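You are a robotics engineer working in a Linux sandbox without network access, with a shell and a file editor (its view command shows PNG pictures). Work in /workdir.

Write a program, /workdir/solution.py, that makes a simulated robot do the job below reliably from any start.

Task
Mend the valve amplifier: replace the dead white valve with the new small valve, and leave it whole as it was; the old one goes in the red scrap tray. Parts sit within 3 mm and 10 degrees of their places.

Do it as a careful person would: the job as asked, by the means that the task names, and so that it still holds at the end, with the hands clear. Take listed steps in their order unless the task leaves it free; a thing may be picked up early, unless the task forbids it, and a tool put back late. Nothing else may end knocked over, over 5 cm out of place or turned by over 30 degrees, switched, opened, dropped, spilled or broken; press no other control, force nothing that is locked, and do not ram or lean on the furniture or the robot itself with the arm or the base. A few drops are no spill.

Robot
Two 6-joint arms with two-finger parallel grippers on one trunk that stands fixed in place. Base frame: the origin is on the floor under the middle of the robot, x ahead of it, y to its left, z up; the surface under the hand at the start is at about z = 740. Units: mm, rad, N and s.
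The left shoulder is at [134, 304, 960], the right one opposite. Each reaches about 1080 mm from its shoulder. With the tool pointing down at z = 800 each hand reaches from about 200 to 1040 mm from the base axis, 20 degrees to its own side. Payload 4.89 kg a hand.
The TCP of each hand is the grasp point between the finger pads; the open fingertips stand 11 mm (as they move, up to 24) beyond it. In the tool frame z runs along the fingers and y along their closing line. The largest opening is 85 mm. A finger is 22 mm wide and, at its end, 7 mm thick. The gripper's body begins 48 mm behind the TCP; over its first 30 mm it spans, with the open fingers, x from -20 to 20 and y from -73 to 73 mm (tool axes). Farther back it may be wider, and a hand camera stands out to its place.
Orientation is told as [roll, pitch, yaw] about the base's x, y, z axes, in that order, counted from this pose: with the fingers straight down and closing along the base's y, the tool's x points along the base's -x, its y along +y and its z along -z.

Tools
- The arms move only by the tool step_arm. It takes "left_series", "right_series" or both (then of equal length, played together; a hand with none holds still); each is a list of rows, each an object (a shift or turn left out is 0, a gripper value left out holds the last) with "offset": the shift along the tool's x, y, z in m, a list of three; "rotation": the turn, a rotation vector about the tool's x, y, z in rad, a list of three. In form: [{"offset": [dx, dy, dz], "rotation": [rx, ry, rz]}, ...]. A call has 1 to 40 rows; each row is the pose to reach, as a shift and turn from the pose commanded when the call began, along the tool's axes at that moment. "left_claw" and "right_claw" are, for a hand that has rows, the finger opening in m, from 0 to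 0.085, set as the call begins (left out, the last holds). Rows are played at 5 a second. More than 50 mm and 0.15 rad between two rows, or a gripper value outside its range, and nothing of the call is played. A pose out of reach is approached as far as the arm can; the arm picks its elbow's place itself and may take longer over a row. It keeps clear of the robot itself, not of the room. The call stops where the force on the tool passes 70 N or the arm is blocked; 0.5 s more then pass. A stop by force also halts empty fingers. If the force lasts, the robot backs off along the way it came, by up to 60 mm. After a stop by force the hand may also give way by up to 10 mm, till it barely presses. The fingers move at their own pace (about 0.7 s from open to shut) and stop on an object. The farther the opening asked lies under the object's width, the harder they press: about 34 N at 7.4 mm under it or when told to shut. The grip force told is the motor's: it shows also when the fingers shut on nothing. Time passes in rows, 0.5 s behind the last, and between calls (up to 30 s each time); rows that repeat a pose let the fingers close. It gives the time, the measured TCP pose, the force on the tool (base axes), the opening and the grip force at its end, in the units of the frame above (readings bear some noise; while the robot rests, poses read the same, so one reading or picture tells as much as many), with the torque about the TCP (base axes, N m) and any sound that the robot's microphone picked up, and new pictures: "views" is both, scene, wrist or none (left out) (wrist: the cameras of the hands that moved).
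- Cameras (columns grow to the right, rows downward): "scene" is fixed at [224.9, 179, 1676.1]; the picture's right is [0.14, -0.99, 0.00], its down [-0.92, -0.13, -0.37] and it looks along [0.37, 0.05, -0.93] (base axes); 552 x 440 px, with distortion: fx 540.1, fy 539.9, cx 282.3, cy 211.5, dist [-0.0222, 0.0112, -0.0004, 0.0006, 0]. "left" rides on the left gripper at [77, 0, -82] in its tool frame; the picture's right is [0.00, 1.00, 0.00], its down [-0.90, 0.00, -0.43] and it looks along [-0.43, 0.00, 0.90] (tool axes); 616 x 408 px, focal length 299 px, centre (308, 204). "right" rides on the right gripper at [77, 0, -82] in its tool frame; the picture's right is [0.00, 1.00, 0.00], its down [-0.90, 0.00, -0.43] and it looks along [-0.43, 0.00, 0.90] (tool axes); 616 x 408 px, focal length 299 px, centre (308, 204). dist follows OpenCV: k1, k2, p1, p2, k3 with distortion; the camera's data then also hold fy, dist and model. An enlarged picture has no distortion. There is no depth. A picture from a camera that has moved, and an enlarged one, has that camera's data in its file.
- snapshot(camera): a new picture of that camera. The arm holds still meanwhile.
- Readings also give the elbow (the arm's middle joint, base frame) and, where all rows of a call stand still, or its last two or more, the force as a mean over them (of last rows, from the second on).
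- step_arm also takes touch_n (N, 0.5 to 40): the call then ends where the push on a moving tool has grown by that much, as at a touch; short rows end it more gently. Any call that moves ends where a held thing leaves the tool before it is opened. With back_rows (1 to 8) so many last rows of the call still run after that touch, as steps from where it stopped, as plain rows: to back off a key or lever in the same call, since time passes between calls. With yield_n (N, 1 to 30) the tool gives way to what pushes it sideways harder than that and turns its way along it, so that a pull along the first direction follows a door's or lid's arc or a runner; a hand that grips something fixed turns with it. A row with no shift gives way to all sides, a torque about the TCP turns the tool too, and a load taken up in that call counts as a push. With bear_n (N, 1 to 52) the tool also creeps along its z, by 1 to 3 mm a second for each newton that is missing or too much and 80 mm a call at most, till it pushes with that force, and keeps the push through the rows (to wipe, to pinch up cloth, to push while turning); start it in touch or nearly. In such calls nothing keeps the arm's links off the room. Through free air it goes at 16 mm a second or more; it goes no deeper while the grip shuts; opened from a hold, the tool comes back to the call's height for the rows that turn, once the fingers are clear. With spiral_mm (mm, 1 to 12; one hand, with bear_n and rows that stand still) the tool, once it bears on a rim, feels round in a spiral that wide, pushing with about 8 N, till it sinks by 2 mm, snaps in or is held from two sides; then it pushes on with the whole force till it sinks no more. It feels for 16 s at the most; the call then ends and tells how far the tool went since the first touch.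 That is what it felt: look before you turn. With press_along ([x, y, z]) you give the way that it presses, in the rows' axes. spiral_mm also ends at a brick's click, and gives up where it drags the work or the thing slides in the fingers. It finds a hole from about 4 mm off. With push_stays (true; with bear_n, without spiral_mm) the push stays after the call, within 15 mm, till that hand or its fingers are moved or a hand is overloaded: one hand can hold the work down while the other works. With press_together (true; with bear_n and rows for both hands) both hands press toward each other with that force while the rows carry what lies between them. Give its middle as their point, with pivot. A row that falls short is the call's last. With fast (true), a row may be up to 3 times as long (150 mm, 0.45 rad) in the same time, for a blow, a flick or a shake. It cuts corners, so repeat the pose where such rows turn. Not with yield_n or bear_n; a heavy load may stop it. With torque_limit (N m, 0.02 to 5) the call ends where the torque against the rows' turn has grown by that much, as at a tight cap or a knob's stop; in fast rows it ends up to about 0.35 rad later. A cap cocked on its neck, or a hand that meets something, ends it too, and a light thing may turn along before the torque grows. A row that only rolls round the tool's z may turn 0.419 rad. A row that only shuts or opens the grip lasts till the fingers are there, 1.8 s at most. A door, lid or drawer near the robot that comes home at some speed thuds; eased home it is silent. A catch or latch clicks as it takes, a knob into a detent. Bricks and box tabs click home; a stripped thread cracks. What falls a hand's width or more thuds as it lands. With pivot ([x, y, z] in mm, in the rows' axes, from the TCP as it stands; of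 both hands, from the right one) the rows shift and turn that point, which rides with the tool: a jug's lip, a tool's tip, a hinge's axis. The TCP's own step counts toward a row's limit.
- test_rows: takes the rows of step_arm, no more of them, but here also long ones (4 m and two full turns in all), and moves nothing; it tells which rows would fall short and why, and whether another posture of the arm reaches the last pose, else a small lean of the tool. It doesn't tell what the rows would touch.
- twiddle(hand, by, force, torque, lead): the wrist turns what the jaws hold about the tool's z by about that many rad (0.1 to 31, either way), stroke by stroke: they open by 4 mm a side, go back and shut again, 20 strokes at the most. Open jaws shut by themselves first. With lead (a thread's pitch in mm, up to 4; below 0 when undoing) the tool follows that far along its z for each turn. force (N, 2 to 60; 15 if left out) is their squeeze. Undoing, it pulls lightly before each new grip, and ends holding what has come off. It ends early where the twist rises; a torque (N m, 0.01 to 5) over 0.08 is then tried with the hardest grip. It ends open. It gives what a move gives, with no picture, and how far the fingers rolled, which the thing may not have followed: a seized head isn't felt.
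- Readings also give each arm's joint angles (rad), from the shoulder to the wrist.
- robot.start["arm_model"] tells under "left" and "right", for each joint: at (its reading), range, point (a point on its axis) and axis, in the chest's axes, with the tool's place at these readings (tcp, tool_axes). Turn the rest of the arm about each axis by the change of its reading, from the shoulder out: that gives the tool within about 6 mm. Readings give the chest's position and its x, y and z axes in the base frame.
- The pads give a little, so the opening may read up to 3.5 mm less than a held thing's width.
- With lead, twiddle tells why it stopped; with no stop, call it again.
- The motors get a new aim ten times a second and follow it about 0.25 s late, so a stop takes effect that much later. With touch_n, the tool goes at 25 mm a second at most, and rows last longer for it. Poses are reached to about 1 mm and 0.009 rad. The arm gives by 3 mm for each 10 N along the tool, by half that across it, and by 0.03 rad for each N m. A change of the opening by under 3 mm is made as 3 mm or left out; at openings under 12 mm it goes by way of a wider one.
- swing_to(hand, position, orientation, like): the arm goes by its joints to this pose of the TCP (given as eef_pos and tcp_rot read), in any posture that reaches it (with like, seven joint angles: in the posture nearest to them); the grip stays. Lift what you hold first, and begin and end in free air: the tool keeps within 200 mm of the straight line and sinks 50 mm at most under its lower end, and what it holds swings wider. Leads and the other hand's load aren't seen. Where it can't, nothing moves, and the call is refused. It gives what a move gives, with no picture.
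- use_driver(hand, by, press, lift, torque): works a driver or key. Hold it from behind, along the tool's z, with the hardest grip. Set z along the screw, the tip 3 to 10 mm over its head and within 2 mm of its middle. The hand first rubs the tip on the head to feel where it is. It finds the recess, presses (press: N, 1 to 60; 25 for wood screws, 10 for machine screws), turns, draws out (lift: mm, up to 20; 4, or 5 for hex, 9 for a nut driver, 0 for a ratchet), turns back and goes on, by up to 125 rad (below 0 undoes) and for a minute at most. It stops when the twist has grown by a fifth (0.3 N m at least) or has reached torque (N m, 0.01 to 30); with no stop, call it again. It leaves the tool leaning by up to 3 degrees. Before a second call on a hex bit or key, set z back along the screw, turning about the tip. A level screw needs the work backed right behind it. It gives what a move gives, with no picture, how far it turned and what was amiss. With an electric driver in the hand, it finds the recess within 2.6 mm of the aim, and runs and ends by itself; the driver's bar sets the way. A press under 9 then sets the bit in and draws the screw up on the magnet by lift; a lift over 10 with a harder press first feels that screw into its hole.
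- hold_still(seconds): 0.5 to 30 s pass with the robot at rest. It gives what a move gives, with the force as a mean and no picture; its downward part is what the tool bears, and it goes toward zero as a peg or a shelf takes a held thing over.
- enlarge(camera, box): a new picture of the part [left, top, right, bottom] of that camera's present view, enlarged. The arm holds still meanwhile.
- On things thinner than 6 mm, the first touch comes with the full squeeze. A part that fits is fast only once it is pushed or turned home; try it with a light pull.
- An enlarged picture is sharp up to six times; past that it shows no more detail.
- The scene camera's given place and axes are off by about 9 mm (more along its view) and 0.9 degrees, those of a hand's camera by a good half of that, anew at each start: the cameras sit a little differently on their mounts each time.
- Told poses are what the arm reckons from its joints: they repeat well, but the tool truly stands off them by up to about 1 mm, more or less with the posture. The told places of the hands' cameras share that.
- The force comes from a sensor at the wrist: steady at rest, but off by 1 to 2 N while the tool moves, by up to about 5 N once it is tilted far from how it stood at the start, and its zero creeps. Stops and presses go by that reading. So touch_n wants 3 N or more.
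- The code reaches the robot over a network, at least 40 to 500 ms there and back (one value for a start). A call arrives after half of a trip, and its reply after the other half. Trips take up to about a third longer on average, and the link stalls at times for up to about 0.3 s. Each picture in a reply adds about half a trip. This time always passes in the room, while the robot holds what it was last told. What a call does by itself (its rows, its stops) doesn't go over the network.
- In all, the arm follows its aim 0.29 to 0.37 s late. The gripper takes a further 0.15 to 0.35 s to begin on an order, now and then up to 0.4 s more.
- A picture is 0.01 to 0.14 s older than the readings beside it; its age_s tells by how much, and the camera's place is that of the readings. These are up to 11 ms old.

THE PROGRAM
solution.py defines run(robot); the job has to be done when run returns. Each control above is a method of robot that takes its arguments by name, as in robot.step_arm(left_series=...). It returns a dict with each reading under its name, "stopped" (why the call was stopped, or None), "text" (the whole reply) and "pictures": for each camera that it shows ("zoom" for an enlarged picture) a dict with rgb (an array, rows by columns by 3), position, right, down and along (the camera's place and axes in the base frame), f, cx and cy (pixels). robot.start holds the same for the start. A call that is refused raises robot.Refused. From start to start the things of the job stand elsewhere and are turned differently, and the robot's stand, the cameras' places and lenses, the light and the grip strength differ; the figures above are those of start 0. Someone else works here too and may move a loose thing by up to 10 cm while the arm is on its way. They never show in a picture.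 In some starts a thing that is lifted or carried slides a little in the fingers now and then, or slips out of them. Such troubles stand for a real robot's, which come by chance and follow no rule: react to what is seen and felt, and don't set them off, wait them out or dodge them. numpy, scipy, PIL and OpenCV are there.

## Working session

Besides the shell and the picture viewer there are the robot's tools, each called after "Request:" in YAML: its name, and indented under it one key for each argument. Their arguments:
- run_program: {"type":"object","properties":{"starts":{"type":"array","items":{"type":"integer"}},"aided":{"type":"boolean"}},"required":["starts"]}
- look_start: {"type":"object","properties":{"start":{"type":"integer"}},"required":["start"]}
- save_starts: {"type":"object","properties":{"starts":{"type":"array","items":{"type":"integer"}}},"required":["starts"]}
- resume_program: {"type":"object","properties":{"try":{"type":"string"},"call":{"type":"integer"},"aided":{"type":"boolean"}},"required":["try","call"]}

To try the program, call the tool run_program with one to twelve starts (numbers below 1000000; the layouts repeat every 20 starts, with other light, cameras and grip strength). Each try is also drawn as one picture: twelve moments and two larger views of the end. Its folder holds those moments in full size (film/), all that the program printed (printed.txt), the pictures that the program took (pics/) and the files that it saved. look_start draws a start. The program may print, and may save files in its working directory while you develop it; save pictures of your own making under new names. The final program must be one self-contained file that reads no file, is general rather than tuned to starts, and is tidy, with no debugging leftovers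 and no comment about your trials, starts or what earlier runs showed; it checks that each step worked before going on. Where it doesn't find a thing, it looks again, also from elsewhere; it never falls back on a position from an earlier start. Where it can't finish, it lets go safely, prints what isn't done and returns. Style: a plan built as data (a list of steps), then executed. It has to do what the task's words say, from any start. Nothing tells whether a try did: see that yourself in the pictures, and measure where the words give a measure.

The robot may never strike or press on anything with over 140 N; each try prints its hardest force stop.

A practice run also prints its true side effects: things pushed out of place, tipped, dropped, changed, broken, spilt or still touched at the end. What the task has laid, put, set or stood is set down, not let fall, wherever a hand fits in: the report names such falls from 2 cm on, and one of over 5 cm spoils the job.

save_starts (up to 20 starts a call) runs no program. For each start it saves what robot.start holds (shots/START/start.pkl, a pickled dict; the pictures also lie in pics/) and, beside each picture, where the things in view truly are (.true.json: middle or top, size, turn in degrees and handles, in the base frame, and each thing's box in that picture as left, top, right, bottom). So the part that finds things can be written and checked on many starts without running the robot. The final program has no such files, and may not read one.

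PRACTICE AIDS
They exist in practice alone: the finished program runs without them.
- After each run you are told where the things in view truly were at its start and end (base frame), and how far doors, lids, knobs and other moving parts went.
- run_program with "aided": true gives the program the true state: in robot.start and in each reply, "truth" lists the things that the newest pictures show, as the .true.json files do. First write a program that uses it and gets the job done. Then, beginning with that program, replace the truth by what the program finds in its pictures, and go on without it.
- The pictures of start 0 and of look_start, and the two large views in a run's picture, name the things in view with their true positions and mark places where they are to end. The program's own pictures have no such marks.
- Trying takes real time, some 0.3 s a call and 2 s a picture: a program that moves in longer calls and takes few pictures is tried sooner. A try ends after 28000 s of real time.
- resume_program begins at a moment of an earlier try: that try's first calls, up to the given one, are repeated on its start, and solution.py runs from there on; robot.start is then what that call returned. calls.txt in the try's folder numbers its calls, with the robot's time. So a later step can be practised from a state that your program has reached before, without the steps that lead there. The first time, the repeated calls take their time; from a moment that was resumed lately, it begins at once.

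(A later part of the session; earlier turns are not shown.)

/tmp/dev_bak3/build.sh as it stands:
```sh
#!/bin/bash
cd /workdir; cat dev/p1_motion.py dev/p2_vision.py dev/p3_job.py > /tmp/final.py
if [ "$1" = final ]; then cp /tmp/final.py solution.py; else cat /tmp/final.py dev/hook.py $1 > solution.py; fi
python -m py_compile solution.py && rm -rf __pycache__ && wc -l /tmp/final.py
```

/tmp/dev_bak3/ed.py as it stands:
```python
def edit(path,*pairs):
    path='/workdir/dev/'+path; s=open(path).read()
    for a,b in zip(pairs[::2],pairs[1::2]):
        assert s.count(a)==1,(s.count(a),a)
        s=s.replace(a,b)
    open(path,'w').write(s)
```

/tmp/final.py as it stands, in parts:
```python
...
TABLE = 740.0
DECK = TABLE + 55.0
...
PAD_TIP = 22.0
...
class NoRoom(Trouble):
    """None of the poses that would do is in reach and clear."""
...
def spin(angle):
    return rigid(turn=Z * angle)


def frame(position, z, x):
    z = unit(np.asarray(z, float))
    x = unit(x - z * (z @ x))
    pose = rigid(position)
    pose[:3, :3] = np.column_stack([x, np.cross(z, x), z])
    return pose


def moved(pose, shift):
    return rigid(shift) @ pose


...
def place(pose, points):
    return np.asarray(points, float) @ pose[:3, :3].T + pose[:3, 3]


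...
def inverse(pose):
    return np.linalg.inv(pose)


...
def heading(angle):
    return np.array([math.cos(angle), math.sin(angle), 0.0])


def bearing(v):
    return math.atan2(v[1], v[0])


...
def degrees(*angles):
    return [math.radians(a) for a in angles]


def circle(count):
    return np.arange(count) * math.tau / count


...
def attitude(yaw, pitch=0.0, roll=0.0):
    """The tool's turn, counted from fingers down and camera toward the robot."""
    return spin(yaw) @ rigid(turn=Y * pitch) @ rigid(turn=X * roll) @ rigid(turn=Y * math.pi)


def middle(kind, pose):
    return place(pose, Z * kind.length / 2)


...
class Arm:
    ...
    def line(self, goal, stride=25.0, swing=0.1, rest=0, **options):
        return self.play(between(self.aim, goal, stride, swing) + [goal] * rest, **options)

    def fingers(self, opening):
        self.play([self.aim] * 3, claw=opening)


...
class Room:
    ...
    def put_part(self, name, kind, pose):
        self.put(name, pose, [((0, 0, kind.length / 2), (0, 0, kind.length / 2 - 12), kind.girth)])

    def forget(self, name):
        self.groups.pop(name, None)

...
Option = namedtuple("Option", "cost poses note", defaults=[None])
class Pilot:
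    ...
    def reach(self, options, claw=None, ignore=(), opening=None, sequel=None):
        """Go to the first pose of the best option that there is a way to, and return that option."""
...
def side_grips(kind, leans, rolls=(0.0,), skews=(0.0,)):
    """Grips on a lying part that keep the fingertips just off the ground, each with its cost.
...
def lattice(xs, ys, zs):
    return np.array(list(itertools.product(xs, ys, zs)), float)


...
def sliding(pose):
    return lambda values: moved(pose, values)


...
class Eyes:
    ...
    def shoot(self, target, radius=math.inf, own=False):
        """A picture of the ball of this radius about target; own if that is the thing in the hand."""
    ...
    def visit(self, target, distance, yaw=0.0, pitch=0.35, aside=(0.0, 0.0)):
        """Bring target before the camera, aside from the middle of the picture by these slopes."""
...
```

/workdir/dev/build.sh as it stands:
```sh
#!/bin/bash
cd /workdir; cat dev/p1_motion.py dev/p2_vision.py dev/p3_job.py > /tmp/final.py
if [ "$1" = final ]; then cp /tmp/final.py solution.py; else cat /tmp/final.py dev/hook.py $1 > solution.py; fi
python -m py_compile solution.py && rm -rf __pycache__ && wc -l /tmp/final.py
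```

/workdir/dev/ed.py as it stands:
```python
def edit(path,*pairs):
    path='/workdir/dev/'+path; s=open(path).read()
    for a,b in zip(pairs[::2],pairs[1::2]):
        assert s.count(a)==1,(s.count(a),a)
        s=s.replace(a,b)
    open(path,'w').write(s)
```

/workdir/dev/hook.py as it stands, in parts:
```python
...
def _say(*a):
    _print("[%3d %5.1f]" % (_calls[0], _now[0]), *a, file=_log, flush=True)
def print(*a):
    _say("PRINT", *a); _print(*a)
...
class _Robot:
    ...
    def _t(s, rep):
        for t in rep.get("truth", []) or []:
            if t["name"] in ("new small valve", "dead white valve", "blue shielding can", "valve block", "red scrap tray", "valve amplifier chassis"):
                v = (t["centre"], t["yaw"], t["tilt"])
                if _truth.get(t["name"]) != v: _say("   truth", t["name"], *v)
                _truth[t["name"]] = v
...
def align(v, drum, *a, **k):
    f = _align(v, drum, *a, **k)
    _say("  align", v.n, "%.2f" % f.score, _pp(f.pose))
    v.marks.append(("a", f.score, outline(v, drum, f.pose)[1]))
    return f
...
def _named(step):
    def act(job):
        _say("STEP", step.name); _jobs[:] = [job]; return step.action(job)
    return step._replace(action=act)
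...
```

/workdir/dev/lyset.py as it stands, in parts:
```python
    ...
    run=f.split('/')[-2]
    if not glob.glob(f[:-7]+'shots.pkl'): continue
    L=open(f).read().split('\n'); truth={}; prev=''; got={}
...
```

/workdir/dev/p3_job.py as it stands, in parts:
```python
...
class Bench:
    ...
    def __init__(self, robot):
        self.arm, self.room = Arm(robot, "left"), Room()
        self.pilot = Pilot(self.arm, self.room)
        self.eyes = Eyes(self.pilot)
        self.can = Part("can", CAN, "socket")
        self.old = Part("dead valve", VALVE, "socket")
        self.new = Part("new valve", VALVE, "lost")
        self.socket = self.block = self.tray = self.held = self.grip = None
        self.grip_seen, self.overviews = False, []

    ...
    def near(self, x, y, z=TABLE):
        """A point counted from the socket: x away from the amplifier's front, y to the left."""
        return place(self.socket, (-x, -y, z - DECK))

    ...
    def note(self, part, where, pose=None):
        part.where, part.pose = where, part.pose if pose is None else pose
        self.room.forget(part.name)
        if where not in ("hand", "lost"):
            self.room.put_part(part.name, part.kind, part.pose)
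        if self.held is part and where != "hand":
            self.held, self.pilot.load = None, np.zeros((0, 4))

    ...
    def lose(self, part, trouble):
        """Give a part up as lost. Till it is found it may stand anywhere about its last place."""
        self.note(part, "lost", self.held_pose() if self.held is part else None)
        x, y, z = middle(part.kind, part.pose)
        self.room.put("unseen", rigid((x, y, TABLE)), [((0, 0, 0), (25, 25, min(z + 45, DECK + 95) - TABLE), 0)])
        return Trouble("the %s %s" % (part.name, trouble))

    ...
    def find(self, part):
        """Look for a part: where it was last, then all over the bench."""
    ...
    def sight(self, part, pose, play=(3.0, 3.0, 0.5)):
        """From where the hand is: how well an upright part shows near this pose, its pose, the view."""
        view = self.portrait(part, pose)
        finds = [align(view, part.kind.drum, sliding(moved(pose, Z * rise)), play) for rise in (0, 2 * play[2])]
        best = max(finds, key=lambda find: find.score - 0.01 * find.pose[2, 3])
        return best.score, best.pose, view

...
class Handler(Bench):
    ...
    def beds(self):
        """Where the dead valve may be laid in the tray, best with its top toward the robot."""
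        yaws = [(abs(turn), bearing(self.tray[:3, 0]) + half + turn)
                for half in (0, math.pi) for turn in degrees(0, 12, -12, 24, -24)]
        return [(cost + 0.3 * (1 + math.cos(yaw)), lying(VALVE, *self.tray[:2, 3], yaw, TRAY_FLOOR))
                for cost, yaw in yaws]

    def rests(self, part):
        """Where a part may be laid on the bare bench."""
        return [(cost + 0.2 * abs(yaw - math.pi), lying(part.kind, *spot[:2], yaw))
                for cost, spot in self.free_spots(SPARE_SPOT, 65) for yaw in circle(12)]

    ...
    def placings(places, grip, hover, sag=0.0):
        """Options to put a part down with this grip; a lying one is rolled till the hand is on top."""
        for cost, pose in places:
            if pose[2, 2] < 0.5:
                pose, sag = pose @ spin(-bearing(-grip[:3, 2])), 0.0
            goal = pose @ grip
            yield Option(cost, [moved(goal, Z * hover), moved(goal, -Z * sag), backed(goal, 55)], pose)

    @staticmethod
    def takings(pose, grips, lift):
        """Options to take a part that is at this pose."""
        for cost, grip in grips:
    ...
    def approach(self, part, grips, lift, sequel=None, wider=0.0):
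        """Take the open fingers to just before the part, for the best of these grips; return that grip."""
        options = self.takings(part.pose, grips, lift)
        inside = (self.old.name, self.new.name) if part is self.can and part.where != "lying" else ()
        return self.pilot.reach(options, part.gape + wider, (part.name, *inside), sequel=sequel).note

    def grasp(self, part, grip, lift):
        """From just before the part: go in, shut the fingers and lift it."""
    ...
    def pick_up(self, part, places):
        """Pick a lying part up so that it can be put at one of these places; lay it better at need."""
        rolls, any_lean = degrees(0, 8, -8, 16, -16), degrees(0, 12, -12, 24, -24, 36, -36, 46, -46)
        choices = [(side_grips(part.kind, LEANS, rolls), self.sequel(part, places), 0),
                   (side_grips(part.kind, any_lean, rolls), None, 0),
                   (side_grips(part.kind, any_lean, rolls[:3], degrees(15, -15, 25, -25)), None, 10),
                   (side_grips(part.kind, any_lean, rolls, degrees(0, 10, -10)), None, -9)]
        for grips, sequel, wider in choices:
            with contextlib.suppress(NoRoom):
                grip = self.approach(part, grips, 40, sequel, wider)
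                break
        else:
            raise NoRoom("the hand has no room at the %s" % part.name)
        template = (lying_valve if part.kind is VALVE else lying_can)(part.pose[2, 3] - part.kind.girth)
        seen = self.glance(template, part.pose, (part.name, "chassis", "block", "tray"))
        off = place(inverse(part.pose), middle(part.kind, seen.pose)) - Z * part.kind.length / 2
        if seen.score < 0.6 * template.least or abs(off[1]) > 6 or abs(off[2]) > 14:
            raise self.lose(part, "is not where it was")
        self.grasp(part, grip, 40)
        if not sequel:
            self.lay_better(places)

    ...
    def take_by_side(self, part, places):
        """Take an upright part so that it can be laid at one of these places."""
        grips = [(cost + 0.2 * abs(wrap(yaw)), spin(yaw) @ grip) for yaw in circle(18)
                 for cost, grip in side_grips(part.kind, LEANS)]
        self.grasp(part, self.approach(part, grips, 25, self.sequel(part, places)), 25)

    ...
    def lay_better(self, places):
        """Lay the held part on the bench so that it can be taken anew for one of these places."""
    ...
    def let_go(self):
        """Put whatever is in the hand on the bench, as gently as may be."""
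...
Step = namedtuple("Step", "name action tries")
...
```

View /workdir/pics/m.png

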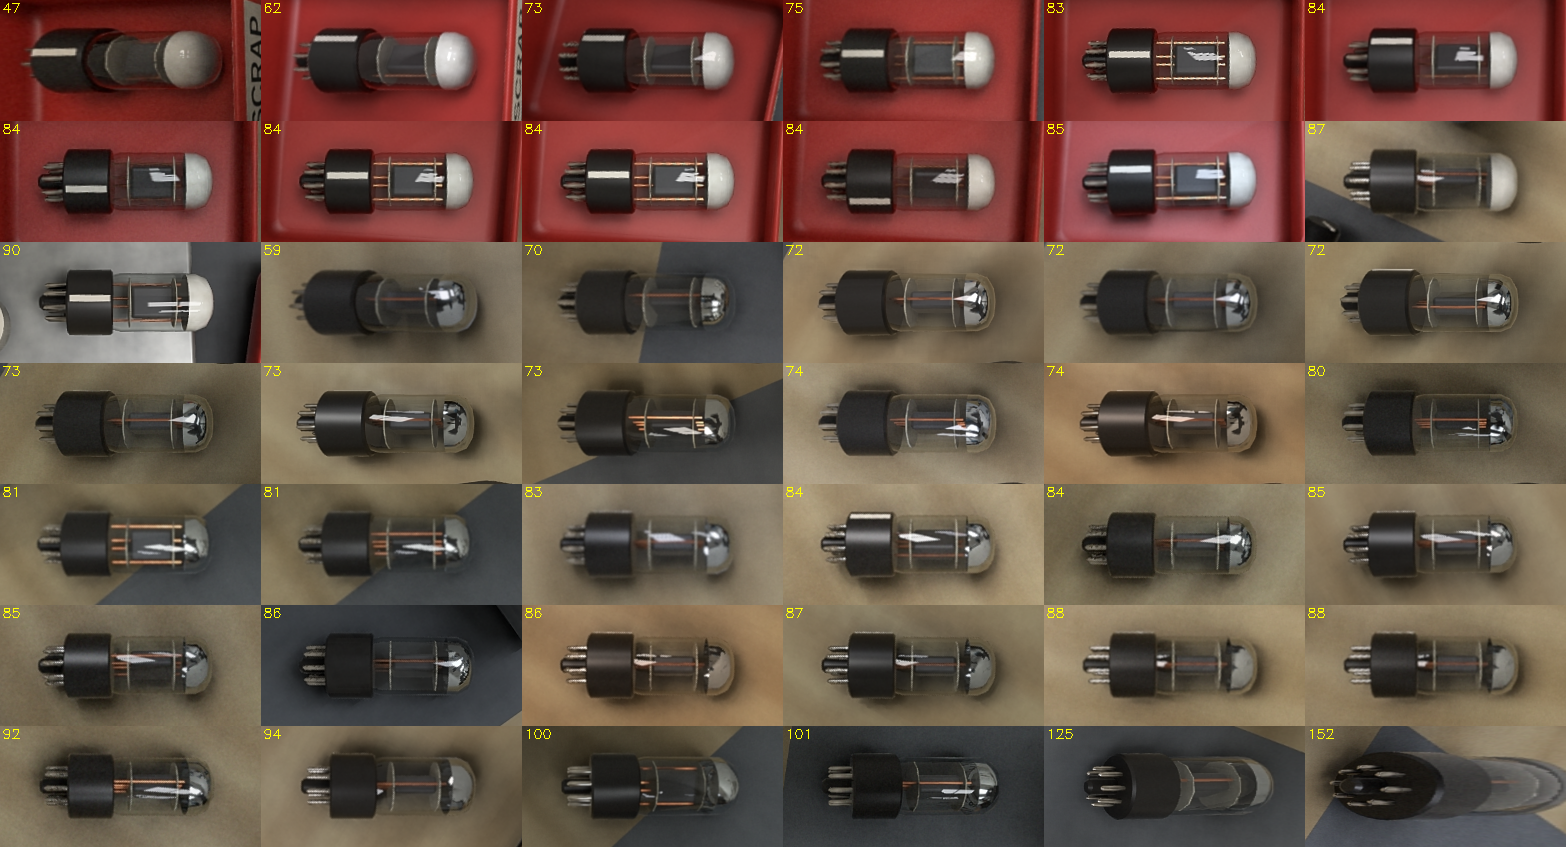

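```bash
cd /workdir; cp -r dev /tmp/dev_bak4; cat > dev/x_collect.py <<'E'


# ---- development only: drop parts in awkward places, photograph them, pick them up by the truth
import random as _random
_rng = _random.Random(); _cases = []
_NAMES = {"can": "blue shielding can", "dead valve": "dead white valve", "new valve": "new small valve"}
def _true_poses(part):
    c, yaw, tilt = _truth[_NAMES[part.name]]; t = math.radians(tilt); out = []
    for way in (0, math.pi):
        axis = heading(math.radians(yaw + 90) + way) * math.sin(t) + Z * math.cos(t)
        out.append(frame(np.array(c) - axis * part.kind.length / 2, axis, Z if abs(axis[2]) < 0.99 else -X))
    return out
def _photograph(job, part):
    job.arm.robot.snapshot(camera="scene")
    c = np.array(_truth[_NAMES[part.name]][0]); aim = c + [_rng.uniform(-20, 20), _rng.uniform(-20, 20), 0]; views = []
    job.room.put_part("unseen", part.kind, _true_poses(part)[0])
    for yaw, pitch, dist in ((0, 0.35, 400), (0, 0.35, 240), (1.2, -0.15, 240), (-1.2, -0.15, 240)):
        with contextlib.suppress(NoRoom):
            job.eyes.visit(aim, dist, yaw, pitch); views.append(job.eyes.shoot(aim, 105 if dist < 300 else math.inf))
    job.room.forget("unseen")
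    _cases.append(dict(part=part.name, truth=_truth[_NAMES[part.name]], aim=aim, shots=[v.n for v in views], groups=dict(job.room.groups), socket=job.socket, block=job.block, tray=job.tray))
    _pk.dump(_cases, open("cases.pkl", "wb")); _pk.dump(_shots, open("shots.pkl", "wb"))
    poses = _true_poses(part)
    return max(poses, key=lambda p: sum(align(v, part.kind.drum, sliding(p), (2, 2, 2)).score for v in views[1:]))
def _grab(job, part, pose):
    job.note(part, "lying", pose)
    rolls, any_lean = degrees(0, 8, -8, 16, -16), degrees(0, 12, -12, 24, -24, 36, -36, 46, -46)
    for grips, wider in ((side_grips(part.kind, any_lean, rolls), 0), (side_grips(part.kind, any_lean, rolls[:3], degrees(15, -15, 25, -25)), 10),
                         (side_grips(part.kind, any_lean, rolls, degrees(0, 10, -10)), -9),
                         ([(c, spin(a) @ g) for a in circle(12) for c, g in side_grips(part.kind, any_lean)], 0)):
        with contextlib.suppress(NoRoom):
            grip = job.approach(part, grips, 40, None, wider); break
    else:
        raise NoRoom("no room at the " + part.name)
    _say("pre-grasp sight %.2f" % job.sight(part, pose, (3, 3, 3))[0])
    job.grasp(part, grip, 40)
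def _drop(job, part):
    for _ in range(12):
        kind = _rng.choice(["block", "block", "tray", "tray", "deck", "knobs", "side"]); a = _rng.uniform(0, math.tau)
        at = {"block": job.block[:3, 3] + heading(a) * _rng.uniform(15, 40) + Z * 25, "tray": place(job.tray, heading(a) * [70, 50, 0]) + Z * 34,
              "deck": job.near(_rng.uniform(-40, 20), _rng.uniform(-110, 70), DECK + 16), "knobs": job.near(_rng.uniform(-85, -50), _rng.uniform(-100, 200), DECK),
              "side": job.near(_rng.uniform(-30, 60), _rng.choice([-135, 245]), DECK)}[kind]
        options = []
        for yaw in circle(12):
            tool = attitude(yaw); held = tool @ inverse(job.grip)
            low = part.kind.length / 2 * abs(held[2, 2]) + part.kind.girth
            options.append(Option(_rng.random(), [moved(tool, at + Z * (low + _rng.uniform(10, 30)) - middle(part.kind, held))]))
        with contextlib.suppress(NoRoom):
            job.pilot.reach(options, None, (), part.gape); break
    _say("INJECT", part.name, kind)
    job.lose(part, ""); job.arm.fingers(part.gape); job.arm.line(moved(job.arm.aim, Z * 50), rest=8)
def _play_about(job):
    job.take_by_side(job.old, job.beds())
    for part, n in ((job.old, 4), (job.new, 5), (job.can, 3)):
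        try:
            if part is job.new: job.find(part); _grab(job, part, part.pose)
            if part is job.can: job.take_by_side(part, job.rests(part))
            for i in range(n):
                _drop(job, part)
                for k in range(2):
                    pose = _photograph(job, part)
                    try:
                        _grab(job, part, pose); break
                    except NoRoom: raise
                    except Trouble as t:
                        print("grab:", t, _truth[_NAMES[part.name]])
                        if k: raise
            job.lay_better(job.beds())
        except job.mishaps as t:
            print("play:", part.name, t, _truth[_NAMES[part.name]]); job.let_go(); job.room.forget("unseen")
            if job.held is None: job.note(part, "lying", _true_poses(part)[0])
PLAN = PLAN[:5] + [_named(Step("play", _play_about, 1))]
E
python - <<'E'
import sys; sys.path.insert(0,'/workdir/dev')
from ed import edit
edit('p3_job.py','''            if pose[2, 2] < 0.5:
                pose, sag = pose @ spin(-bearing(-grip[:3, 2])), 0.0
            goal = pose @ grip
''','''            goal = pose @ grip
            if pose[2, 2] < 0.5:
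                pose, sag = pose @ spin(-bearing(-grip[:3, 2])), 0.0
                tips = place(pose @ grip, lattice((-11, 11), (-27, 27), [PAD_TIP]))[:, 2].min()
                goal = moved(pose @ grip, Z * np.clip(TABLE + 1 - tips, 0, 15))
''')
E
grep -n "def placings" -A14 dev/p3_job.py; dev/build.sh dev/x_collect.py; rm -rf runs/00* runs/01[0-5]*/pics; du -sh runs; df -h /workdir | tail -1
```

```text
281:    def placings(places, grip, hover, sag=0.0):
282-        """Options to put a part down with this grip; a lying one is rolled till the hand is on top."""
283-        for cost, pose in places:
284-            goal = pose @ grip
285-            if pose[2, 2] < 0.5:
286-                pose, sag = pose @ spin(-bearing(-grip[:3, 2])), 0.0
287-                tips = place(pose @ grip, lattice((-11, 11), (-27, 27), [PAD_TIP]))[:, 2].min()
288-                goal = moved(pose @ grip, Z * np.clip(TABLE + 1 - tips, 0, 15))
289-            yield Option(cost, [moved(goal, Z * hover), moved(goal, -Z * sag), backed(goal, 55)], pose)
290-
291-    @staticmethod
292-    def takings(pose, grips, lift):
293-        """Options to take a part that is at this pose."""
294-        for cost, grip in grips:
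295-            yield Option(cost, [backed(pose @ grip, 55), pose @ grip, moved(pose @ grip, Z * lift)], grip)
1619 /tmp/final.py
3.4G	runs
/dev/vda        252G  5.0G   77G   7% /
```

```bash
cd /workdir; python - <<'E'
import sys; sys.path.insert(0,'/workdir/dev')
from ed import edit
edit('p3_job.py','''            goal = pose @ grip
            if pose[2, 2] < 0.5:
                pose, sag = pose @ spin(-bearing(-grip[:3, 2])), 0.0
                tips = place(pose @ grip, lattice((-11, 11), (-27, 27), [PAD_TIP]))[:, 2].min()
                goal = moved(pose @ grip, Z * np.clip(TABLE + 1 - tips, 0, 15))
''','''            if pose[2, 2] < 0.5:
                pose, sag = pose @ spin(-bearing(-grip[:3, 2])), 0.0
                tips = place(pose @ grip, lattice((-11, 11), [0], [PAD_TIP]))[:, 2].min()
                pose = moved(pose, Z * np.clip(TABLE + 1 - tips, 0, 15))
            goal = pose @ grip
''')
E
dev/build.sh dev/x_collect.py
```

```text
1619 /tmp/final.py
```

Request:
run_program:
  starts: [212,213,214,215,216,217]
  aided: true

```text
start 212: the program ran to its end; ended at 253 s after 125 calls; force stops 0; side effects: none; picture: runs/026_start212/film.png
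truly, at the start (base frame, mm): big power valve middle [625.0, 282.0, 848.0], turned -90.0 degrees; big power valve middle [625.0, 342.0, 848.0], turned -90.0 degrees; new small valve middle [499.0, 335.0, 756.0], turned 179.0 degrees; blue shielding can middle [625.0, 165.0, 841.0], turned -90.0 degrees; dead white valve middle [625.0, 165.0, 839.0], turned -90.0 degrees; scrap tray top [751.0, -29.0, 744.0], turned -77.0 degrees; valve block middle [663.0, 467.0, 751.0], turned -70.0 degrees; yellow jack plug middle [638.0, -143.0, 747.0], turned 179.0 degrees; red jack plug middle [594.0, -161.0, 747.0], turned 179.0 degrees; red scrap tray middle [751.0, -29.0, 756.0], turned -77.0 degrees; valve amplifier chassis middle [656.0, 220.0, 803.0], turned -90.0 degrees; green jack plug middle [682.0, -159.0, 747.0], turned 179.0 degrees; purple jack plug middle [726.0, -149.0, 747.0], turned 179.0 degrees
truly, at the end (base frame, mm): big power valve middle [625.0, 282.0, 849.0], turned -91.0 degrees; big power valve middle [625.0, 342.0, 848.0], turned -90.0 degrees; new small valve middle [499.0, 335.0, 756.0], turned 179.0 degrees; blue shielding can middle [647.0, 220.0, 823.0], turned 83.0 degrees; dead white valve middle [788.0, 546.0, 756.0], turned 2.0 degrees; scrap tray top [751.0, -29.0, 744.0], turned -77.0 degrees; valve amplifier chassis middle [656.0, 220.0, 803.0], turned -90.0 degrees; red scrap tray middle [751.0, -29.0, 756.0], turned -77.0 degrees; valve block middle [663.0, 467.0, 751.0], turned -70.0 degrees; valve leaflet middle [918.0, 335.0, 873.0], turned -84.0 degrees; yellow jack plug middle [638.0, -143.0, 747.0], turned 179.0 degrees; purple jack plug middle [726.0, -149.0, 747.0], turned 179.0 degrees; green jack plug middle [682.0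, -159.0, 747.0], turned 179.0 degrees; red jack plug middle [594.0, -161.0, 747.0], turned 179.0 degrees
play: dead valve no room at the dead valve ([788.0, 546.0, 756.0], 2.0, 92)
play: new valve the new valve did not come between the fingers ([499.0, 335.0, 756.0], 179.0, 92)
grab: the can did not come between the fingers ([649.0, 203.0, 824.0], 156.0, 79)
grab: the can did not come between the fingers ([647.0, 220.0, 823.0], 83.0, 80)
play: can the can did not come between the fingers ([647.0, 220.0, 823.0], 83.0, 80)
The valve is replaced.

start 213: the program ran to its end; ended at 373 s after 171 calls; force stops 0; side effects: valve shield on the floor; picture: runs/026_start213/film.png
truly, at the start (base frame, mm): big power valve middle [625.0, 282.0, 848.0], turned -90.0 degrees; big power valve middle [625.0, 342.0, 848.0], turned -90.0 degrees; new small valve middle [729.0, 496.0, 756.0], turned -3.0 degrees; blue shielding can middle [625.0, 165.0, 841.0], turned -90.0 degrees; dead white valve middle [625.0, 165.0, 839.0], turned -90.0 degrees; scrap tray top [612.0, -18.0, 744.0], turned -93.0 degrees; red scrap tray middle [612.0, -18.0, 756.0], turned -93.0 degrees; red jack plug middle [594.0, -161.0, 747.0], turned 179.0 degrees; valve block middle [639.0, 444.0, 751.0], turned -72.0 degrees; valve amplifier chassis middle [656.0, 220.0, 803.0], turned -90.0 degrees; yellow jack plug middle [638.0, -143.0, 747.0], turned 179.0 degrees; green jack plug middle [682.0, -159.0, 747.0], turned 179.0 degrees
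truly, at the end (base frame, mm): big power valve middle [625.0, 282.0, 848.0], turned -90.0 degrees; big power valve middle [625.0, 342.0, 848.0], turned -90.0 degrees; new small valve middle [1018.0, -83.0, 756.0], turned 145.0 degrees; blue shielding can middle [375.0, 225.0, 21.0], turned 157.0 degrees; dead white valve middle [586.0, -24.0, 771.0], turned 68.0 degrees; scrap tray top [611.0, -15.0, 744.0], turned -93.0 degrees; valve block middle [639.0, 444.0, 751.0], turned -72.0 degrees; valve amplifier chassis middle [656.0, 220.0, 803.0], turned -90.0 degrees; valve leaflet middle [900.0, 311.0, 873.0], turned -93.0 degrees; red scrap tray middle [611.0, -15.0, 756.0], turned -93.0 degrees; red jack plug middle [593.0, -164.0, 747.0], turned 179.0 degrees
grab: the dead valve did not come between the fingers ([577.0, -6.0, 769.0], -46.0, 109)
grab: the dead valve did not come between the fingers ([586.0, -24.0, 771.0], 68.0, 64)
play: dead valve the dead valve did not come between the fingers ([586.0, -24.0, 771.0], 68.0, 64)
play: new valve no room at the new valve ([1018.0, -83.0, 756.0], 145.0, 92)
play: can no room at the can ([368.0, 228.0, 21.0], 157.0, 90)
The valve is replaced.

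start 214: the program ran to its end; ended at 280 s after 140 calls; force stops 0; side effects: valve shield on the floor; new valve broken; patch red lead a was pushed out of place; picture: runs/026_start214/film.png
truly, at the start (base frame, mm): big power valve middle [725.0, 232.0, 848.0], turned -90.0 degrees; big power valve middle [725.0, 292.0, 848.0], turned -90.0 degrees; new small valve middle [922.0, 460.0, 756.0], turned -9.0 degrees; blue shielding can middle [725.0, 115.0, 841.0], turned -90.0 degrees; dead white valve middle [725.0, 115.0, 839.0], turned -90.0 degrees; scrap tray top [626.0, -87.0, 744.0], turned -83.0 degrees; red scrap tray middle [626.0, -87.0, 756.0], turned -83.0 degrees; red jack plug middle [694.0, -211.0, 747.0], turned 179.0 degrees; yellow jack plug middle [738.0, -193.0, 747.0], turned 179.0 degrees; green jack plug middle [782.0, -209.0, 747.0], turned 179.0 degrees; purple jack plug middle [826.0, -199.0, 747.0], turned 179.0 degrees; valve amplifier chassis middle [756.0, 170.0, 803.0], turned -90.0 degrees; valve block middle [730.0, 446.0, 751.0], turned -113.0 degrees
truly, at the end (base frame, mm): big power valve middle [725.0, 232.0, 848.0], turned -90.0 degrees; big power valve middle [725.0, 292.0, 848.0], turned -90.0 degrees; new small valve middle [-8176.0, 2147.0, -59988.0], turned -87.0 degrees; blue shielding can middle [539.0, -286.0, 49.0], turned -12.0 degrees; dead white valve middle [672.0, -13.0, 756.0], turned 65.0 degrees; scrap tray top [626.0, -89.0, 744.0], turned -83.0 degrees; red scrap tray middle [626.0, -89.0, 756.0], turned -83.0 degrees; red jack plug middle [757.0, -213.0, 747.0], turned 177.0 degrees; yellow jack plug middle [773.0, -195.0, 747.0], turned -3.0 degrees; green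 jack plug middle [795.0, -210.0, 747.0], turned 177.0 degrees; purple jack plug middle [826.0, -199.0, 747.0], turned 179.0 degrees; valve amplifier chassis middle [756.0, 170.0, 803.0], turned -90.0 degrees
play: dead valve no room at the dead valve ([670.0, -16.0, 756.0], 78.0, 92)
play: new valve no room at the new valve ([-8176.0, 2147.0, -59988.0], -87.0, 66)
play: can no room at the can ([419.0, -281.0, 78.0], -166.0, 24)
The valve is replaced.

start 215: the program ran to its end; ended at 341 s after 170 calls; force stops 0; side effects: valve shield on the floor; picture: runs/026_start215/film.png
truly, at the start (base frame, mm): big power valve middle [625.0, 232.0, 848.0], turned -90.0 degrees; big power valve middle [625.0, 292.0, 848.0], turned -90.0 degrees; new small valve middle [534.0, 455.0, 756.0], turned 133.0 degrees; blue shielding can middle [625.0, 115.0, 841.0], turned -90.0 degrees; dead white valve middle [625.0, 115.0, 839.0], turned -90.0 degrees; scrap tray top [620.0, -63.0, 744.0], turned -87.0 degrees; valve block middle [565.0, 407.0, 751.0], turned -115.0 degrees; valve amplifier chassis middle [656.0, 170.0, 803.0], turned -90.0 degrees; red scrap tray middle [620.0, -63.0, 756.0], turned -87.0 degrees; red jack plug middle [594.0, -211.0, 747.0], turned 179.0 degrees; yellow jack plug middle [638.0, -193.0, 747.0], turned 179.0 degrees; green jack plug middle [682.0, -209.0, 747.0], turned 179.0 degrees; purple jack plug middle [726.0, -199.0, 747.0], turned 179.0 degrees
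truly, at the end (base frame, mm): big power valve middle [625.0, 232.0, 848.0], turned -90.0 degrees; big power valve middle [625.0, 292.0, 848.0], turned -90.0 degrees; new small valve middle [534.0, 455.0, 756.0], turned 134.0 degrees; blue shielding can middle [342.0, -80.0, 21.0], turned 90.0 degrees; dead white valve middle [476.0, 296.0, 756.0], turned 120.0 degrees; scrap tray top [620.0, -63.0, 744.0], turned -86.0 degrees; red scrap tray middle [620.0, -63.0, 756.0], turned -86.0 degrees; valve amplifier chassis middle [656.0, 170.0, 803.0], turned -90.0 degrees; yellow jack plug middle [638.0, -193.0, 747.0], turned 179.0 degrees; red jack plug middle [594.0, -211.0, 747.0], turned 179.0 degrees; green jack plug middle [682.0, -209.0, 747.0], turned 179.0 degrees; purple jack plug middle [726.0, -199.0, 747.0], turned 179.0 degrees; valve block middle [566.0, 407.0, 751.0], turned -114.0 degrees; valve leaflet middle [938.0, 238.0, 873.0], turned -77.0 degrees
play: new valve the new valve did not come between the fingers ([534.0, 455.0, 756.0], 134.0, 92)
play: can no room at the can ([342.0, -80.0, 21.0], 90.0, 90)
The valve is replaced.

start 216: the program ran to its end; ended at 424 s after 204 calls; force stops 0; side effects: valve shield is still touched; picture: runs/026_start216/film.png
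truly, at the start (base frame, mm): big power valve middle [625.0, 232.0, 848.0], turned -90.0 degrees; big power valve middle [625.0, 292.0, 848.0], turned -90.0 degrees; new small valve middle [629.0, 505.0, 756.0], turned -4.0 degrees; blue shielding can middle [625.0, 115.0, 841.0], turned -90.0 degrees; dead white valve middle [625.0, 115.0, 839.0], turned -90.0 degrees; scrap tray top [641.0, -76.0, 744.0], turned -85.0 degrees; red scrap tray middle [641.0, -76.0, 756.0], turned -85.0 degrees; valve block middle [672.0, 398.0, 751.0], turned -54.0 degrees; valve amplifier chassis middle [656.0, 170.0, 803.0], turned -90.0 degrees; red jack plug middle [594.0, -211.0, 747.0], turned 179.0 degrees; yellow jack plug middle [638.0, -193.0, 747.0], turned 179.0 degrees
truly, at the end (base frame, mm): big power valve middle [625.0, 232.0, 848.0], turned -90.0 degrees; big power valve middle [625.0, 292.0, 848.0], turned -90.0 degrees; new small valve middle [614.0, -16.0, 756.0], turned 90.0 degrees; blue shielding can middle [440.0, 190.0, 813.0], turned -64.0 degrees; dead white valve middle [474.0, 295.0, 756.0], turned -63.0 degrees; scrap tray top [641.0, -79.0, 744.0], turned -86.0 degrees; valve amplifier chassis middle [656.0, 170.0, 803.0], turned -90.0 degrees; red scrap tray middle [641.0, -79.0, 756.0], turned -86.0 degrees; valve block middle [672.0, 398.0, 751.0], turned -54.0 degrees; red jack plug middle [594.0, -211.0, 747.0], turned 179.0 degrees; yellow jack plug middle [638.0, -193.0, 747.0], turned 179.0 degrees
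play: new valve no room at the new valve ([614.0, -16.0, 756.0], 90.0, 92)
play: can the can did not come between the fingers ([440.0, 190.0, 813.0], -64.0, 43)
The valve is replaced.

start 217: the program ran to its end; ended at 390 s after 188 calls; force stops 0; side effects: valve shield on the floor; picture: runs/026_start217/film.png
truly, at the start (base frame, mm): big power valve middle [725.0, 232.0, 848.0], turned -90.0 degrees; big power valve middle [725.0, 292.0, 848.0], turned -90.0 degrees; new small valve middle [672.0, 457.0, 756.0], turned -98.0 degrees; blue shielding can middle [725.0, 115.0, 841.0], turned -90.0 degrees; dead white valve middle [725.0, 115.0, 839.0], turned -90.0 degrees; scrap tray top [778.0, -87.0, 744.0], turned -83.0 degrees; red jack plug middle [694.0, -211.0, 747.0], turned 179.0 degrees; valve block middle [826.0, 417.0, 751.0], turned -87.0 degrees; yellow jack plug middle [738.0, -193.0, 747.0], turned 179.0 degrees; red scrap tray middle [778.0, -87.0, 756.0], turned -83.0 degrees; green jack plug middle [782.0, -209.0, 747.0], turned 179.0 degrees; valve amplifier chassis middle [756.0, 170.0, 803.0], turned -90.0 degrees; purple jack plug middle [826.0, -199.0, 747.0], turned 179.0 degrees; valve leaflet middle [1011.0, 289.0, 873.0], turned -79.0 degrees
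truly, at the end (base frame, mm): big power valve middle [725.0, 232.0, 848.0], turned -90.0 degrees; big power valve middle [725.0, 292.0, 848.0], turned -90.0 degrees; new small valve middle [853.0, -14.0, 756.0], turned -79.0 degrees; blue shielding can middle [-157.0, -824.0, 21.0], turned 87.0 degrees; dead white valve middle [876.0, 370.0, 756.0], turned -11.0 degrees; red scrap tray middle [779.0, -85.0, 756.0], turned -83.0 degrees; yellow jack plug middle [738.0, -193.0, 747.0], turned 179.0 degrees; red jack plug middle [694.0, -211.0, 747.0], turned 179.0 degrees; green jack plug middle [786.0, -206.0, 747.0], turned -151.0 degrees; purple jack plug middle [856.0, -208.0, 747.0], turned -20.0 degrees; valve amplifier chassis middle [756.0, 170.0, 803.0], turned -90.0 degrees; pedalboard middle [958.0, -410.0, 781.0], turned -90.0 degrees
take the can off and stand it aside: the can has slipped out of the fingers
play: dead valve no room at the dead valve ([873.0, 369.0, 756.0], -10.0, 92)
play: new valve no room at the new valve ([853.0, -14.0, 756.0], -79.0, 92)
play: can no room at the can ([-156.0, -797.0, 21.0], 87.0, 90)
The valve is replaced.
```

```bash
cd /workdir; for r in 026_start212 026_start215 026_start213 026_start216; do echo == $r; grep -B9 "did not come" runs/$r/log.txt | grep -v "align\|search\|note" | sed 's/the force on the tool changed by as much as was asked.*/TOUCH/; s/  */ /g' | cut -c1-170 | head -24; done
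```

```text
== 026_start212
[ 79 153.6] pre-grasp sight 0.61
[ 80 154.9] arm 2 {} [500.2, 288.6, 807.7] [0.141, 0.002, -1.386] F [-0.2, -0.2, 0.1] o 47.9 
[ 81 157.2] arm 8 {'touch_n': 10} [506.1, 288.7, 768.4] [0.141, 0.002, -1.386] F [-0.1, -0.1, 0.3] o 47.9 
[ 82 158.9] arm 3 {'left_claw': 0.019} [506.1, 288.7, 768.4] [0.141, 0.002, -1.386] F [0.3, 0.2, 0.3] o 19.4 
[ 83 160.9] arm 3 {'left_claw': 0.048} [506.1, 288.7, 768.4] [0.141, 0.002, -1.386] F [0.3, -0.3, 0.2] o 47.9 
[ 84 162.8] arm 6 {} [498.5, 288.4, 822.7] [0.141, 0.002, -1.384] F [-0.2, 0.1, -0.3] o 47.9 
[ 84 162.8] PRINT play: new valve the new valve did not come between the fingers ([499.0, 335.0, 756.0], 179.0, 92)
--
[105 216.9] pre-grasp sight 0.16
[106 218.2] arm 2 {} [645.3, 172.7, 867.0] [0.098, -0.206, 0.832] F [0.0, -0.3, 0.2] o 67.3 
[106 218.2] truth blue shielding can [650.0, 190.0, 825.0] 164.0 78
[107 220.7] arm 9 {'touch_n': 10} [646.7, 179.7, 835.7] [0.1, -0.206, 0.834] F [-1.5, 0.1, 0.1] o 67.3 stopped in row 9 (left hand): TOUCH
[107 220.7] truth blue shielding can [650.0, 203.0, 824.0] 161.0 79
[108 222.1] arm 3 {'left_claw': 0.0673} [647.0, 179.7, 836.0] [0.099, -0.204, 0.834] F [-2.6, -0.1, 0.4] o 67.6 
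[109 223.8] arm 5 {} [644.9, 169.8, 882.7] [0.1, -0.204, 0.825] F [-0.2, 0.0, 0.0] o 67.3 
[109 223.8] truth blue shielding can [649.0, 203.0, 824.0] 156.0 79
[109 223.8] PRINT grab: the can did not come between the fingers ([649.0, 203.0, 824.0], 156.0, 79)
--
[121 244.3] arm 2 {} [637.1, 182.2, 874.7] [0.049, 0.024, -2.243] F [-0.2, -0.5, 0.0] o 67.3 
[122 246.6] arm 8 {'touch_n': 10} [639.3, 181.7, 835.3] [0.049, 0.024, -2.243] F [-0.1, -0.1, -0.2] o 67.3 
[122 246.6] truth blue shielding can [649.0, 209.0, 823.0] 83.0 80
[123 248.5] arm 3 {'left_claw': 0.03} [636.6, 179.8, 835.6] [0.047, 0.019, -2.229] F [-9.1, -5.2, 2.0] o 46.4 
[123 248.5] truth blue shielding can [647.0, 220.0, 824.0] 69.0 82
[124 251.2] arm 3 {'left_claw': 0.057} [636.0, 179.2, 835.8] [0.044, 0.012, -2.211] F [-0.3, 0.3, -0.5] o 56.6 
== 026_start215
[134 266.9] pre-grasp sight 0.78
[135 268.5] arm 2 {} [484.2, 409.6, 810.5] [0.285, 0.203, -2.121] F [-0.3, 0.0, 0.2] o 48.0 
[136 270.9] arm 8 {'touch_n': 10} [497.3, 410.5, 774.3] [0.288, 0.203, -2.12] F [-2.2, 0.1, 2.4] o 48.0 
[137 272.7] arm 3 {'left_claw': 0.019} [497.3, 410.5, 773.2] [0.286, 0.199, -2.116] F [-0.3, -0.3, -0.2] o 19.2 
[138 274.7] arm 3 {'left_claw': 0.048} [497.2, 410.5, 773.2] [0.286, 0.199, -2.116] F [-0.4, 0.0, -0.4] o 48.0 
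[138 274.7] truth valve block [566.0, 407.0, 751.0] -114.0 0
[139 276.7] arm 6 {} [479.5, 409.7, 824.7] [0.286, 0.199, -2.116] F [0.3, 0.2, -0.4] o 48.4 
[139 276.7] PRINT play: new valve the new valve did not come between the fingers ([534.0, 455.0, 756.0], 134.0, 92)
== 026_start213
[ 97 199.0] pre-grasp sight 0.22
[ 98 200.8] arm 2 {} [589.3, -4.1, 823.5] [0.244, 0.049, 0.722] F [1.6, 0.6, 1.1] o 58.3 
[ 99 203.2] arm 9 {'touch_n': 10} [584.1, -1.1, 800.0] [0.248, 0.049, 0.724] F [1.1, -0.5, 4.0] o 58.3 stopped in row 8 (left hand): TOUCH
[ 99 203.2] truth dead white valve [576.0, -6.0, 769.0] -50.0 108
[100 204.7] arm 3 {'left_claw': 0.0583} [584.1, -1.1, 800.0] [0.246, 0.051, 0.725] F [1.0, -0.6, 3.7] o 58.3 
[100 204.7] truth dead white valve [576.0, -6.0, 769.0] -51.0 108
[101 206.7] arm 4 {} [592.8, -6.9, 836.9] [0.236, 0.049, 0.723] F [1.0, 0.6, 0.7] o 58.3 
[101 206.7] truth dead white valve [577.0, -6.0, 769.0] -46.0 109
[101 206.7] PRINT grab: the dead valve did not come between the fingers ([577.0, -6.0, 769.0], -46.0, 109)
--
[114 233.3] truth dead white valve [580.0, -12.0, 766.0] 82.0 76
[115 235.2] arm 3 {'left_claw': 0.019} [591.3, 6.1, 778.1] [0.244, 0.524, 1.099] F [0.0, 0.8, 0.6] o 37.9 
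[115 235.2] truth dead white valve [581.0, -26.0, 772.0] 95.0 62
[115 235.2] truth red scrap tray [611.0, -15.0, 756.0] -93.0 0
[116 237.1] arm 3 {'left_claw': 0.048} [591.3, 6.2, 778.1] [0.244, 0.524, 1.099] F [0.1, 0.8, 0.9] o 48.4 
[116 237.1] truth dead white valve [586.0, -24.0, 771.0] 66.0 64
[117 239.2] arm 6 {} [615.9, 23.3, 823.8] [0.255, 0.522, 1.096] F [-0.4, 0.5, 0.1] o 48.4 
[117 239.2] truth dead white valve [586.0, -24.0, 771.0] 68.0 64
[117 239.2] PRINT grab: the dead valve did not come between the fingers ([586.0, -24.0, 771.0], 68.0, 64)
[117 239.2] PRINT play: dead valve the dead valve did not come between the fingers ([586.0, -24.0, 771.0], 68.0, 64)
== 026_start216
[201 417.9] arm 9 {'touch_n': 10} [469.3, 161.0, 800.2] [0.005, -0.874, 0.0] F [-2.6, -1.0, 1.0] o 57.3 
[201 417.9] truth blue shielding can [485.0, 178.0, 783.0] -83.0 55
[202 419.9] arm 3 {'left_claw': 0.03} [469.3, 160.8, 800.0] [-0.002, -0.873, 0.0] F [-2.5, -0.8, 0.8] o 30.4 
[202 419.9] truth blue shielding can [492.0, 168.0, 782.0] -74.0 58
[203 421.9] arm 3 {'left_claw': 0.057} [469.3, 160.8, 800.0] [-0.002, -0.873, 0.0] F [-2.3, -0.5, 0.8] o 57.3 
[203 421.9] truth blue shielding can [485.0, 177.0, 783.0] -82.0 55
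[204 423.9] arm 6 {} [427.4, 161.2, 834.7] [-0.002, -0.873, 0.0] F [-2.1, -0.2, 0.9] o 57.3 
[204 423.9] truth blue shielding can [440.0, 190.0, 813.0] -64.0 43
[204 423.9] PRINT play: can the can did not come between the fingers ([440.0, 190.0, 813.0], -64.0, 43)
```

```bash
cd /workdir; dev/lg 026_start212 74 79 | grep -v "truth"; echo; dev/lg 026_start215 129 134 | grep -v truth; grep -h "note new valve" runs/026_start212/log.txt runs/026_start215/log.txt | head -12
```

```text
74 reach cost 1.50 [736.5 523.8 874.5] z[36 21 -91] x[-76 64 -15]
75 align 25 0.41 [786.7 504.8 756.8] z[-3 100 -3] x[0 3 100]
75 align 26 0.29 [786.7 504.5 758.1] z[-3 100 -3] x[0 3 100]
75 align 27 0.42 [790.5 502.4 758. ] z[-3 100 -3] x[0 3 100]
75 align 25 0.66 [786.7 589.4 756.9] z[3 -100 -3] x[0 -3 100]
75 align 26 0.82 [786.6 590.2 756.9] z[3 -100 -3] x[0 -3 100]
75 align 27 0.70 [787.7 589.5 756.6] z[3 -100 -3] x[0 -3 100]
75 note dead valve lying mid [788. 546. 756.] z[3. -100. -3.]
75 PRINT play: dead valve no room at the dead valve ([788, 546, 756], 2, 92)
75 note dead valve lying mid [788. 546. 756.] z[-3. 100. -3.]
75 note new valve lost mid [505.7 295.4 756. ] z[25. -97. 0.]
76 reach cost 0.10 [527.3 295. 891.3] z[-34 0 -94] x[-94 0 34]
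77 search [28] base 0.89 [507.4 299.8 756. ] -76
77 align 28 0.77 [497.8 342.6 756. ] z[18 -98 0] x[0 0 100]
77 search [28] base 0.92 [501.4 329.5 756. ] -78
77 align 28 0.29 [495.3 378.1 756. ] z[12 -99 0] x[0 0 100]
77 search [28] base 0.97 [500. 337.1 756. ] 100
77 align 28 0.58 [507.1 293.1 756. ] z[-19 98 0] x[0 0 100]
77 pinpoint 28 base 0.89 +0.18 [505.7 300.4 756. ]
77 note new valve lying mid [505.7 300.4 756. ] z[18. -98. 0.]
77 note new valve lying mid [505.7 300.4 756. ] z[18. -98. 0.]
78 reach cost 0.56 [498.5 287.8 822.9] z[14 3 -99] x[-18 98 0]
79 align 29 0.61 [497.2 343.3 757.5] z[18 -98 0] x[0 0 100]
79 pre-grasp sight 0.61

129 note dead valve lying mid [474.6 295.6 756. ] z[-87. -50. 0.]
130 note new valve lost mid [534.6 456.2 756. ] z[64. 77. 0.]
131 reach cost 0.62 [555.2 429.2 888.8] z[-34 20 -92] x[-94 0 34]
132 search [46] base 0.95 [533. 456.4 756. ] 52
132 align 46 0.52 [510.2 420.9 756. ] z[59 81 0] x[0 0 100]
132 search [46] base 0.94 [534. 458.6 756. ] 54
132 align 46 0.51 [510.2 420.9 756. ] z[59 81 0] x[0 0 100]
132 search [46] base 0.83 [510.1 428. 756. ] -131
132 align 46 0.76 [538.5 461. 756. ] z[-57 -82 0] x[0 0 100]
132 pinpoint 46 base 0.83 +0.17 [514.1 425.6 756. ]
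132 note new valve lying mid [514.1 425.6 756. ] z[-57. -82. 0.]
132 note new valve lying mid [514.1 425.6 756. ] z[-57. -82. 0.]
133 reach cost 3.62 [478.9 409.5 824.9] z[34 2 -94] x[51 84 20]
134 align 47 0.78 [537.6 461.1 756.5] z[-57 -82 0] x[0 0 100]
134 pre-grasp sight 0.78
[ 19  29.6]  note new valve lying mid [505.7 295.4 756. ] z[ 25. -97.   0.]
[ 75 139.4]  note new valve lost mid [505.7 295.4 756. ] z[ 25. -97.   0.]
[ 77 149.3]  note new valve lying mid [505.7 300.4 756. ] z[ 18. -98.   0.]
[ 77 149.3]  note new valve lying mid [505.7 300.4 756. ] z[ 18. -98.   0.]
[ 84 162.8]  note new valve lost mid [505.7 300.4 756. ] z[ 18. -98.   0.]
[ 84 162.8]  note new valve lying mid [499. 335. 756.] z[  -2. -100.   -3.]
[ 19  31.3]  note new valve lying mid [534.6 456.2 756. ] z[64. 77.  0.]
[130 256.1]  note new valve lost mid [534.6 456.2 756. ] z[64. 77.  0.]
[132 261.3]  note new valve lying mid [514.1 425.6 756. ] z[-57. -82.   0.]
[132 261.3]  note new valve lying mid [514.1 425.6 756. ] z[-57. -82.   0.]
[139 276.7]  note new valve lost mid [514.1 425.6 756. ] z[-57. -82.   0.]
[139 276.7]  note new valve lying mid [534. 455. 756.] z[-72. -69.  -3.]
```

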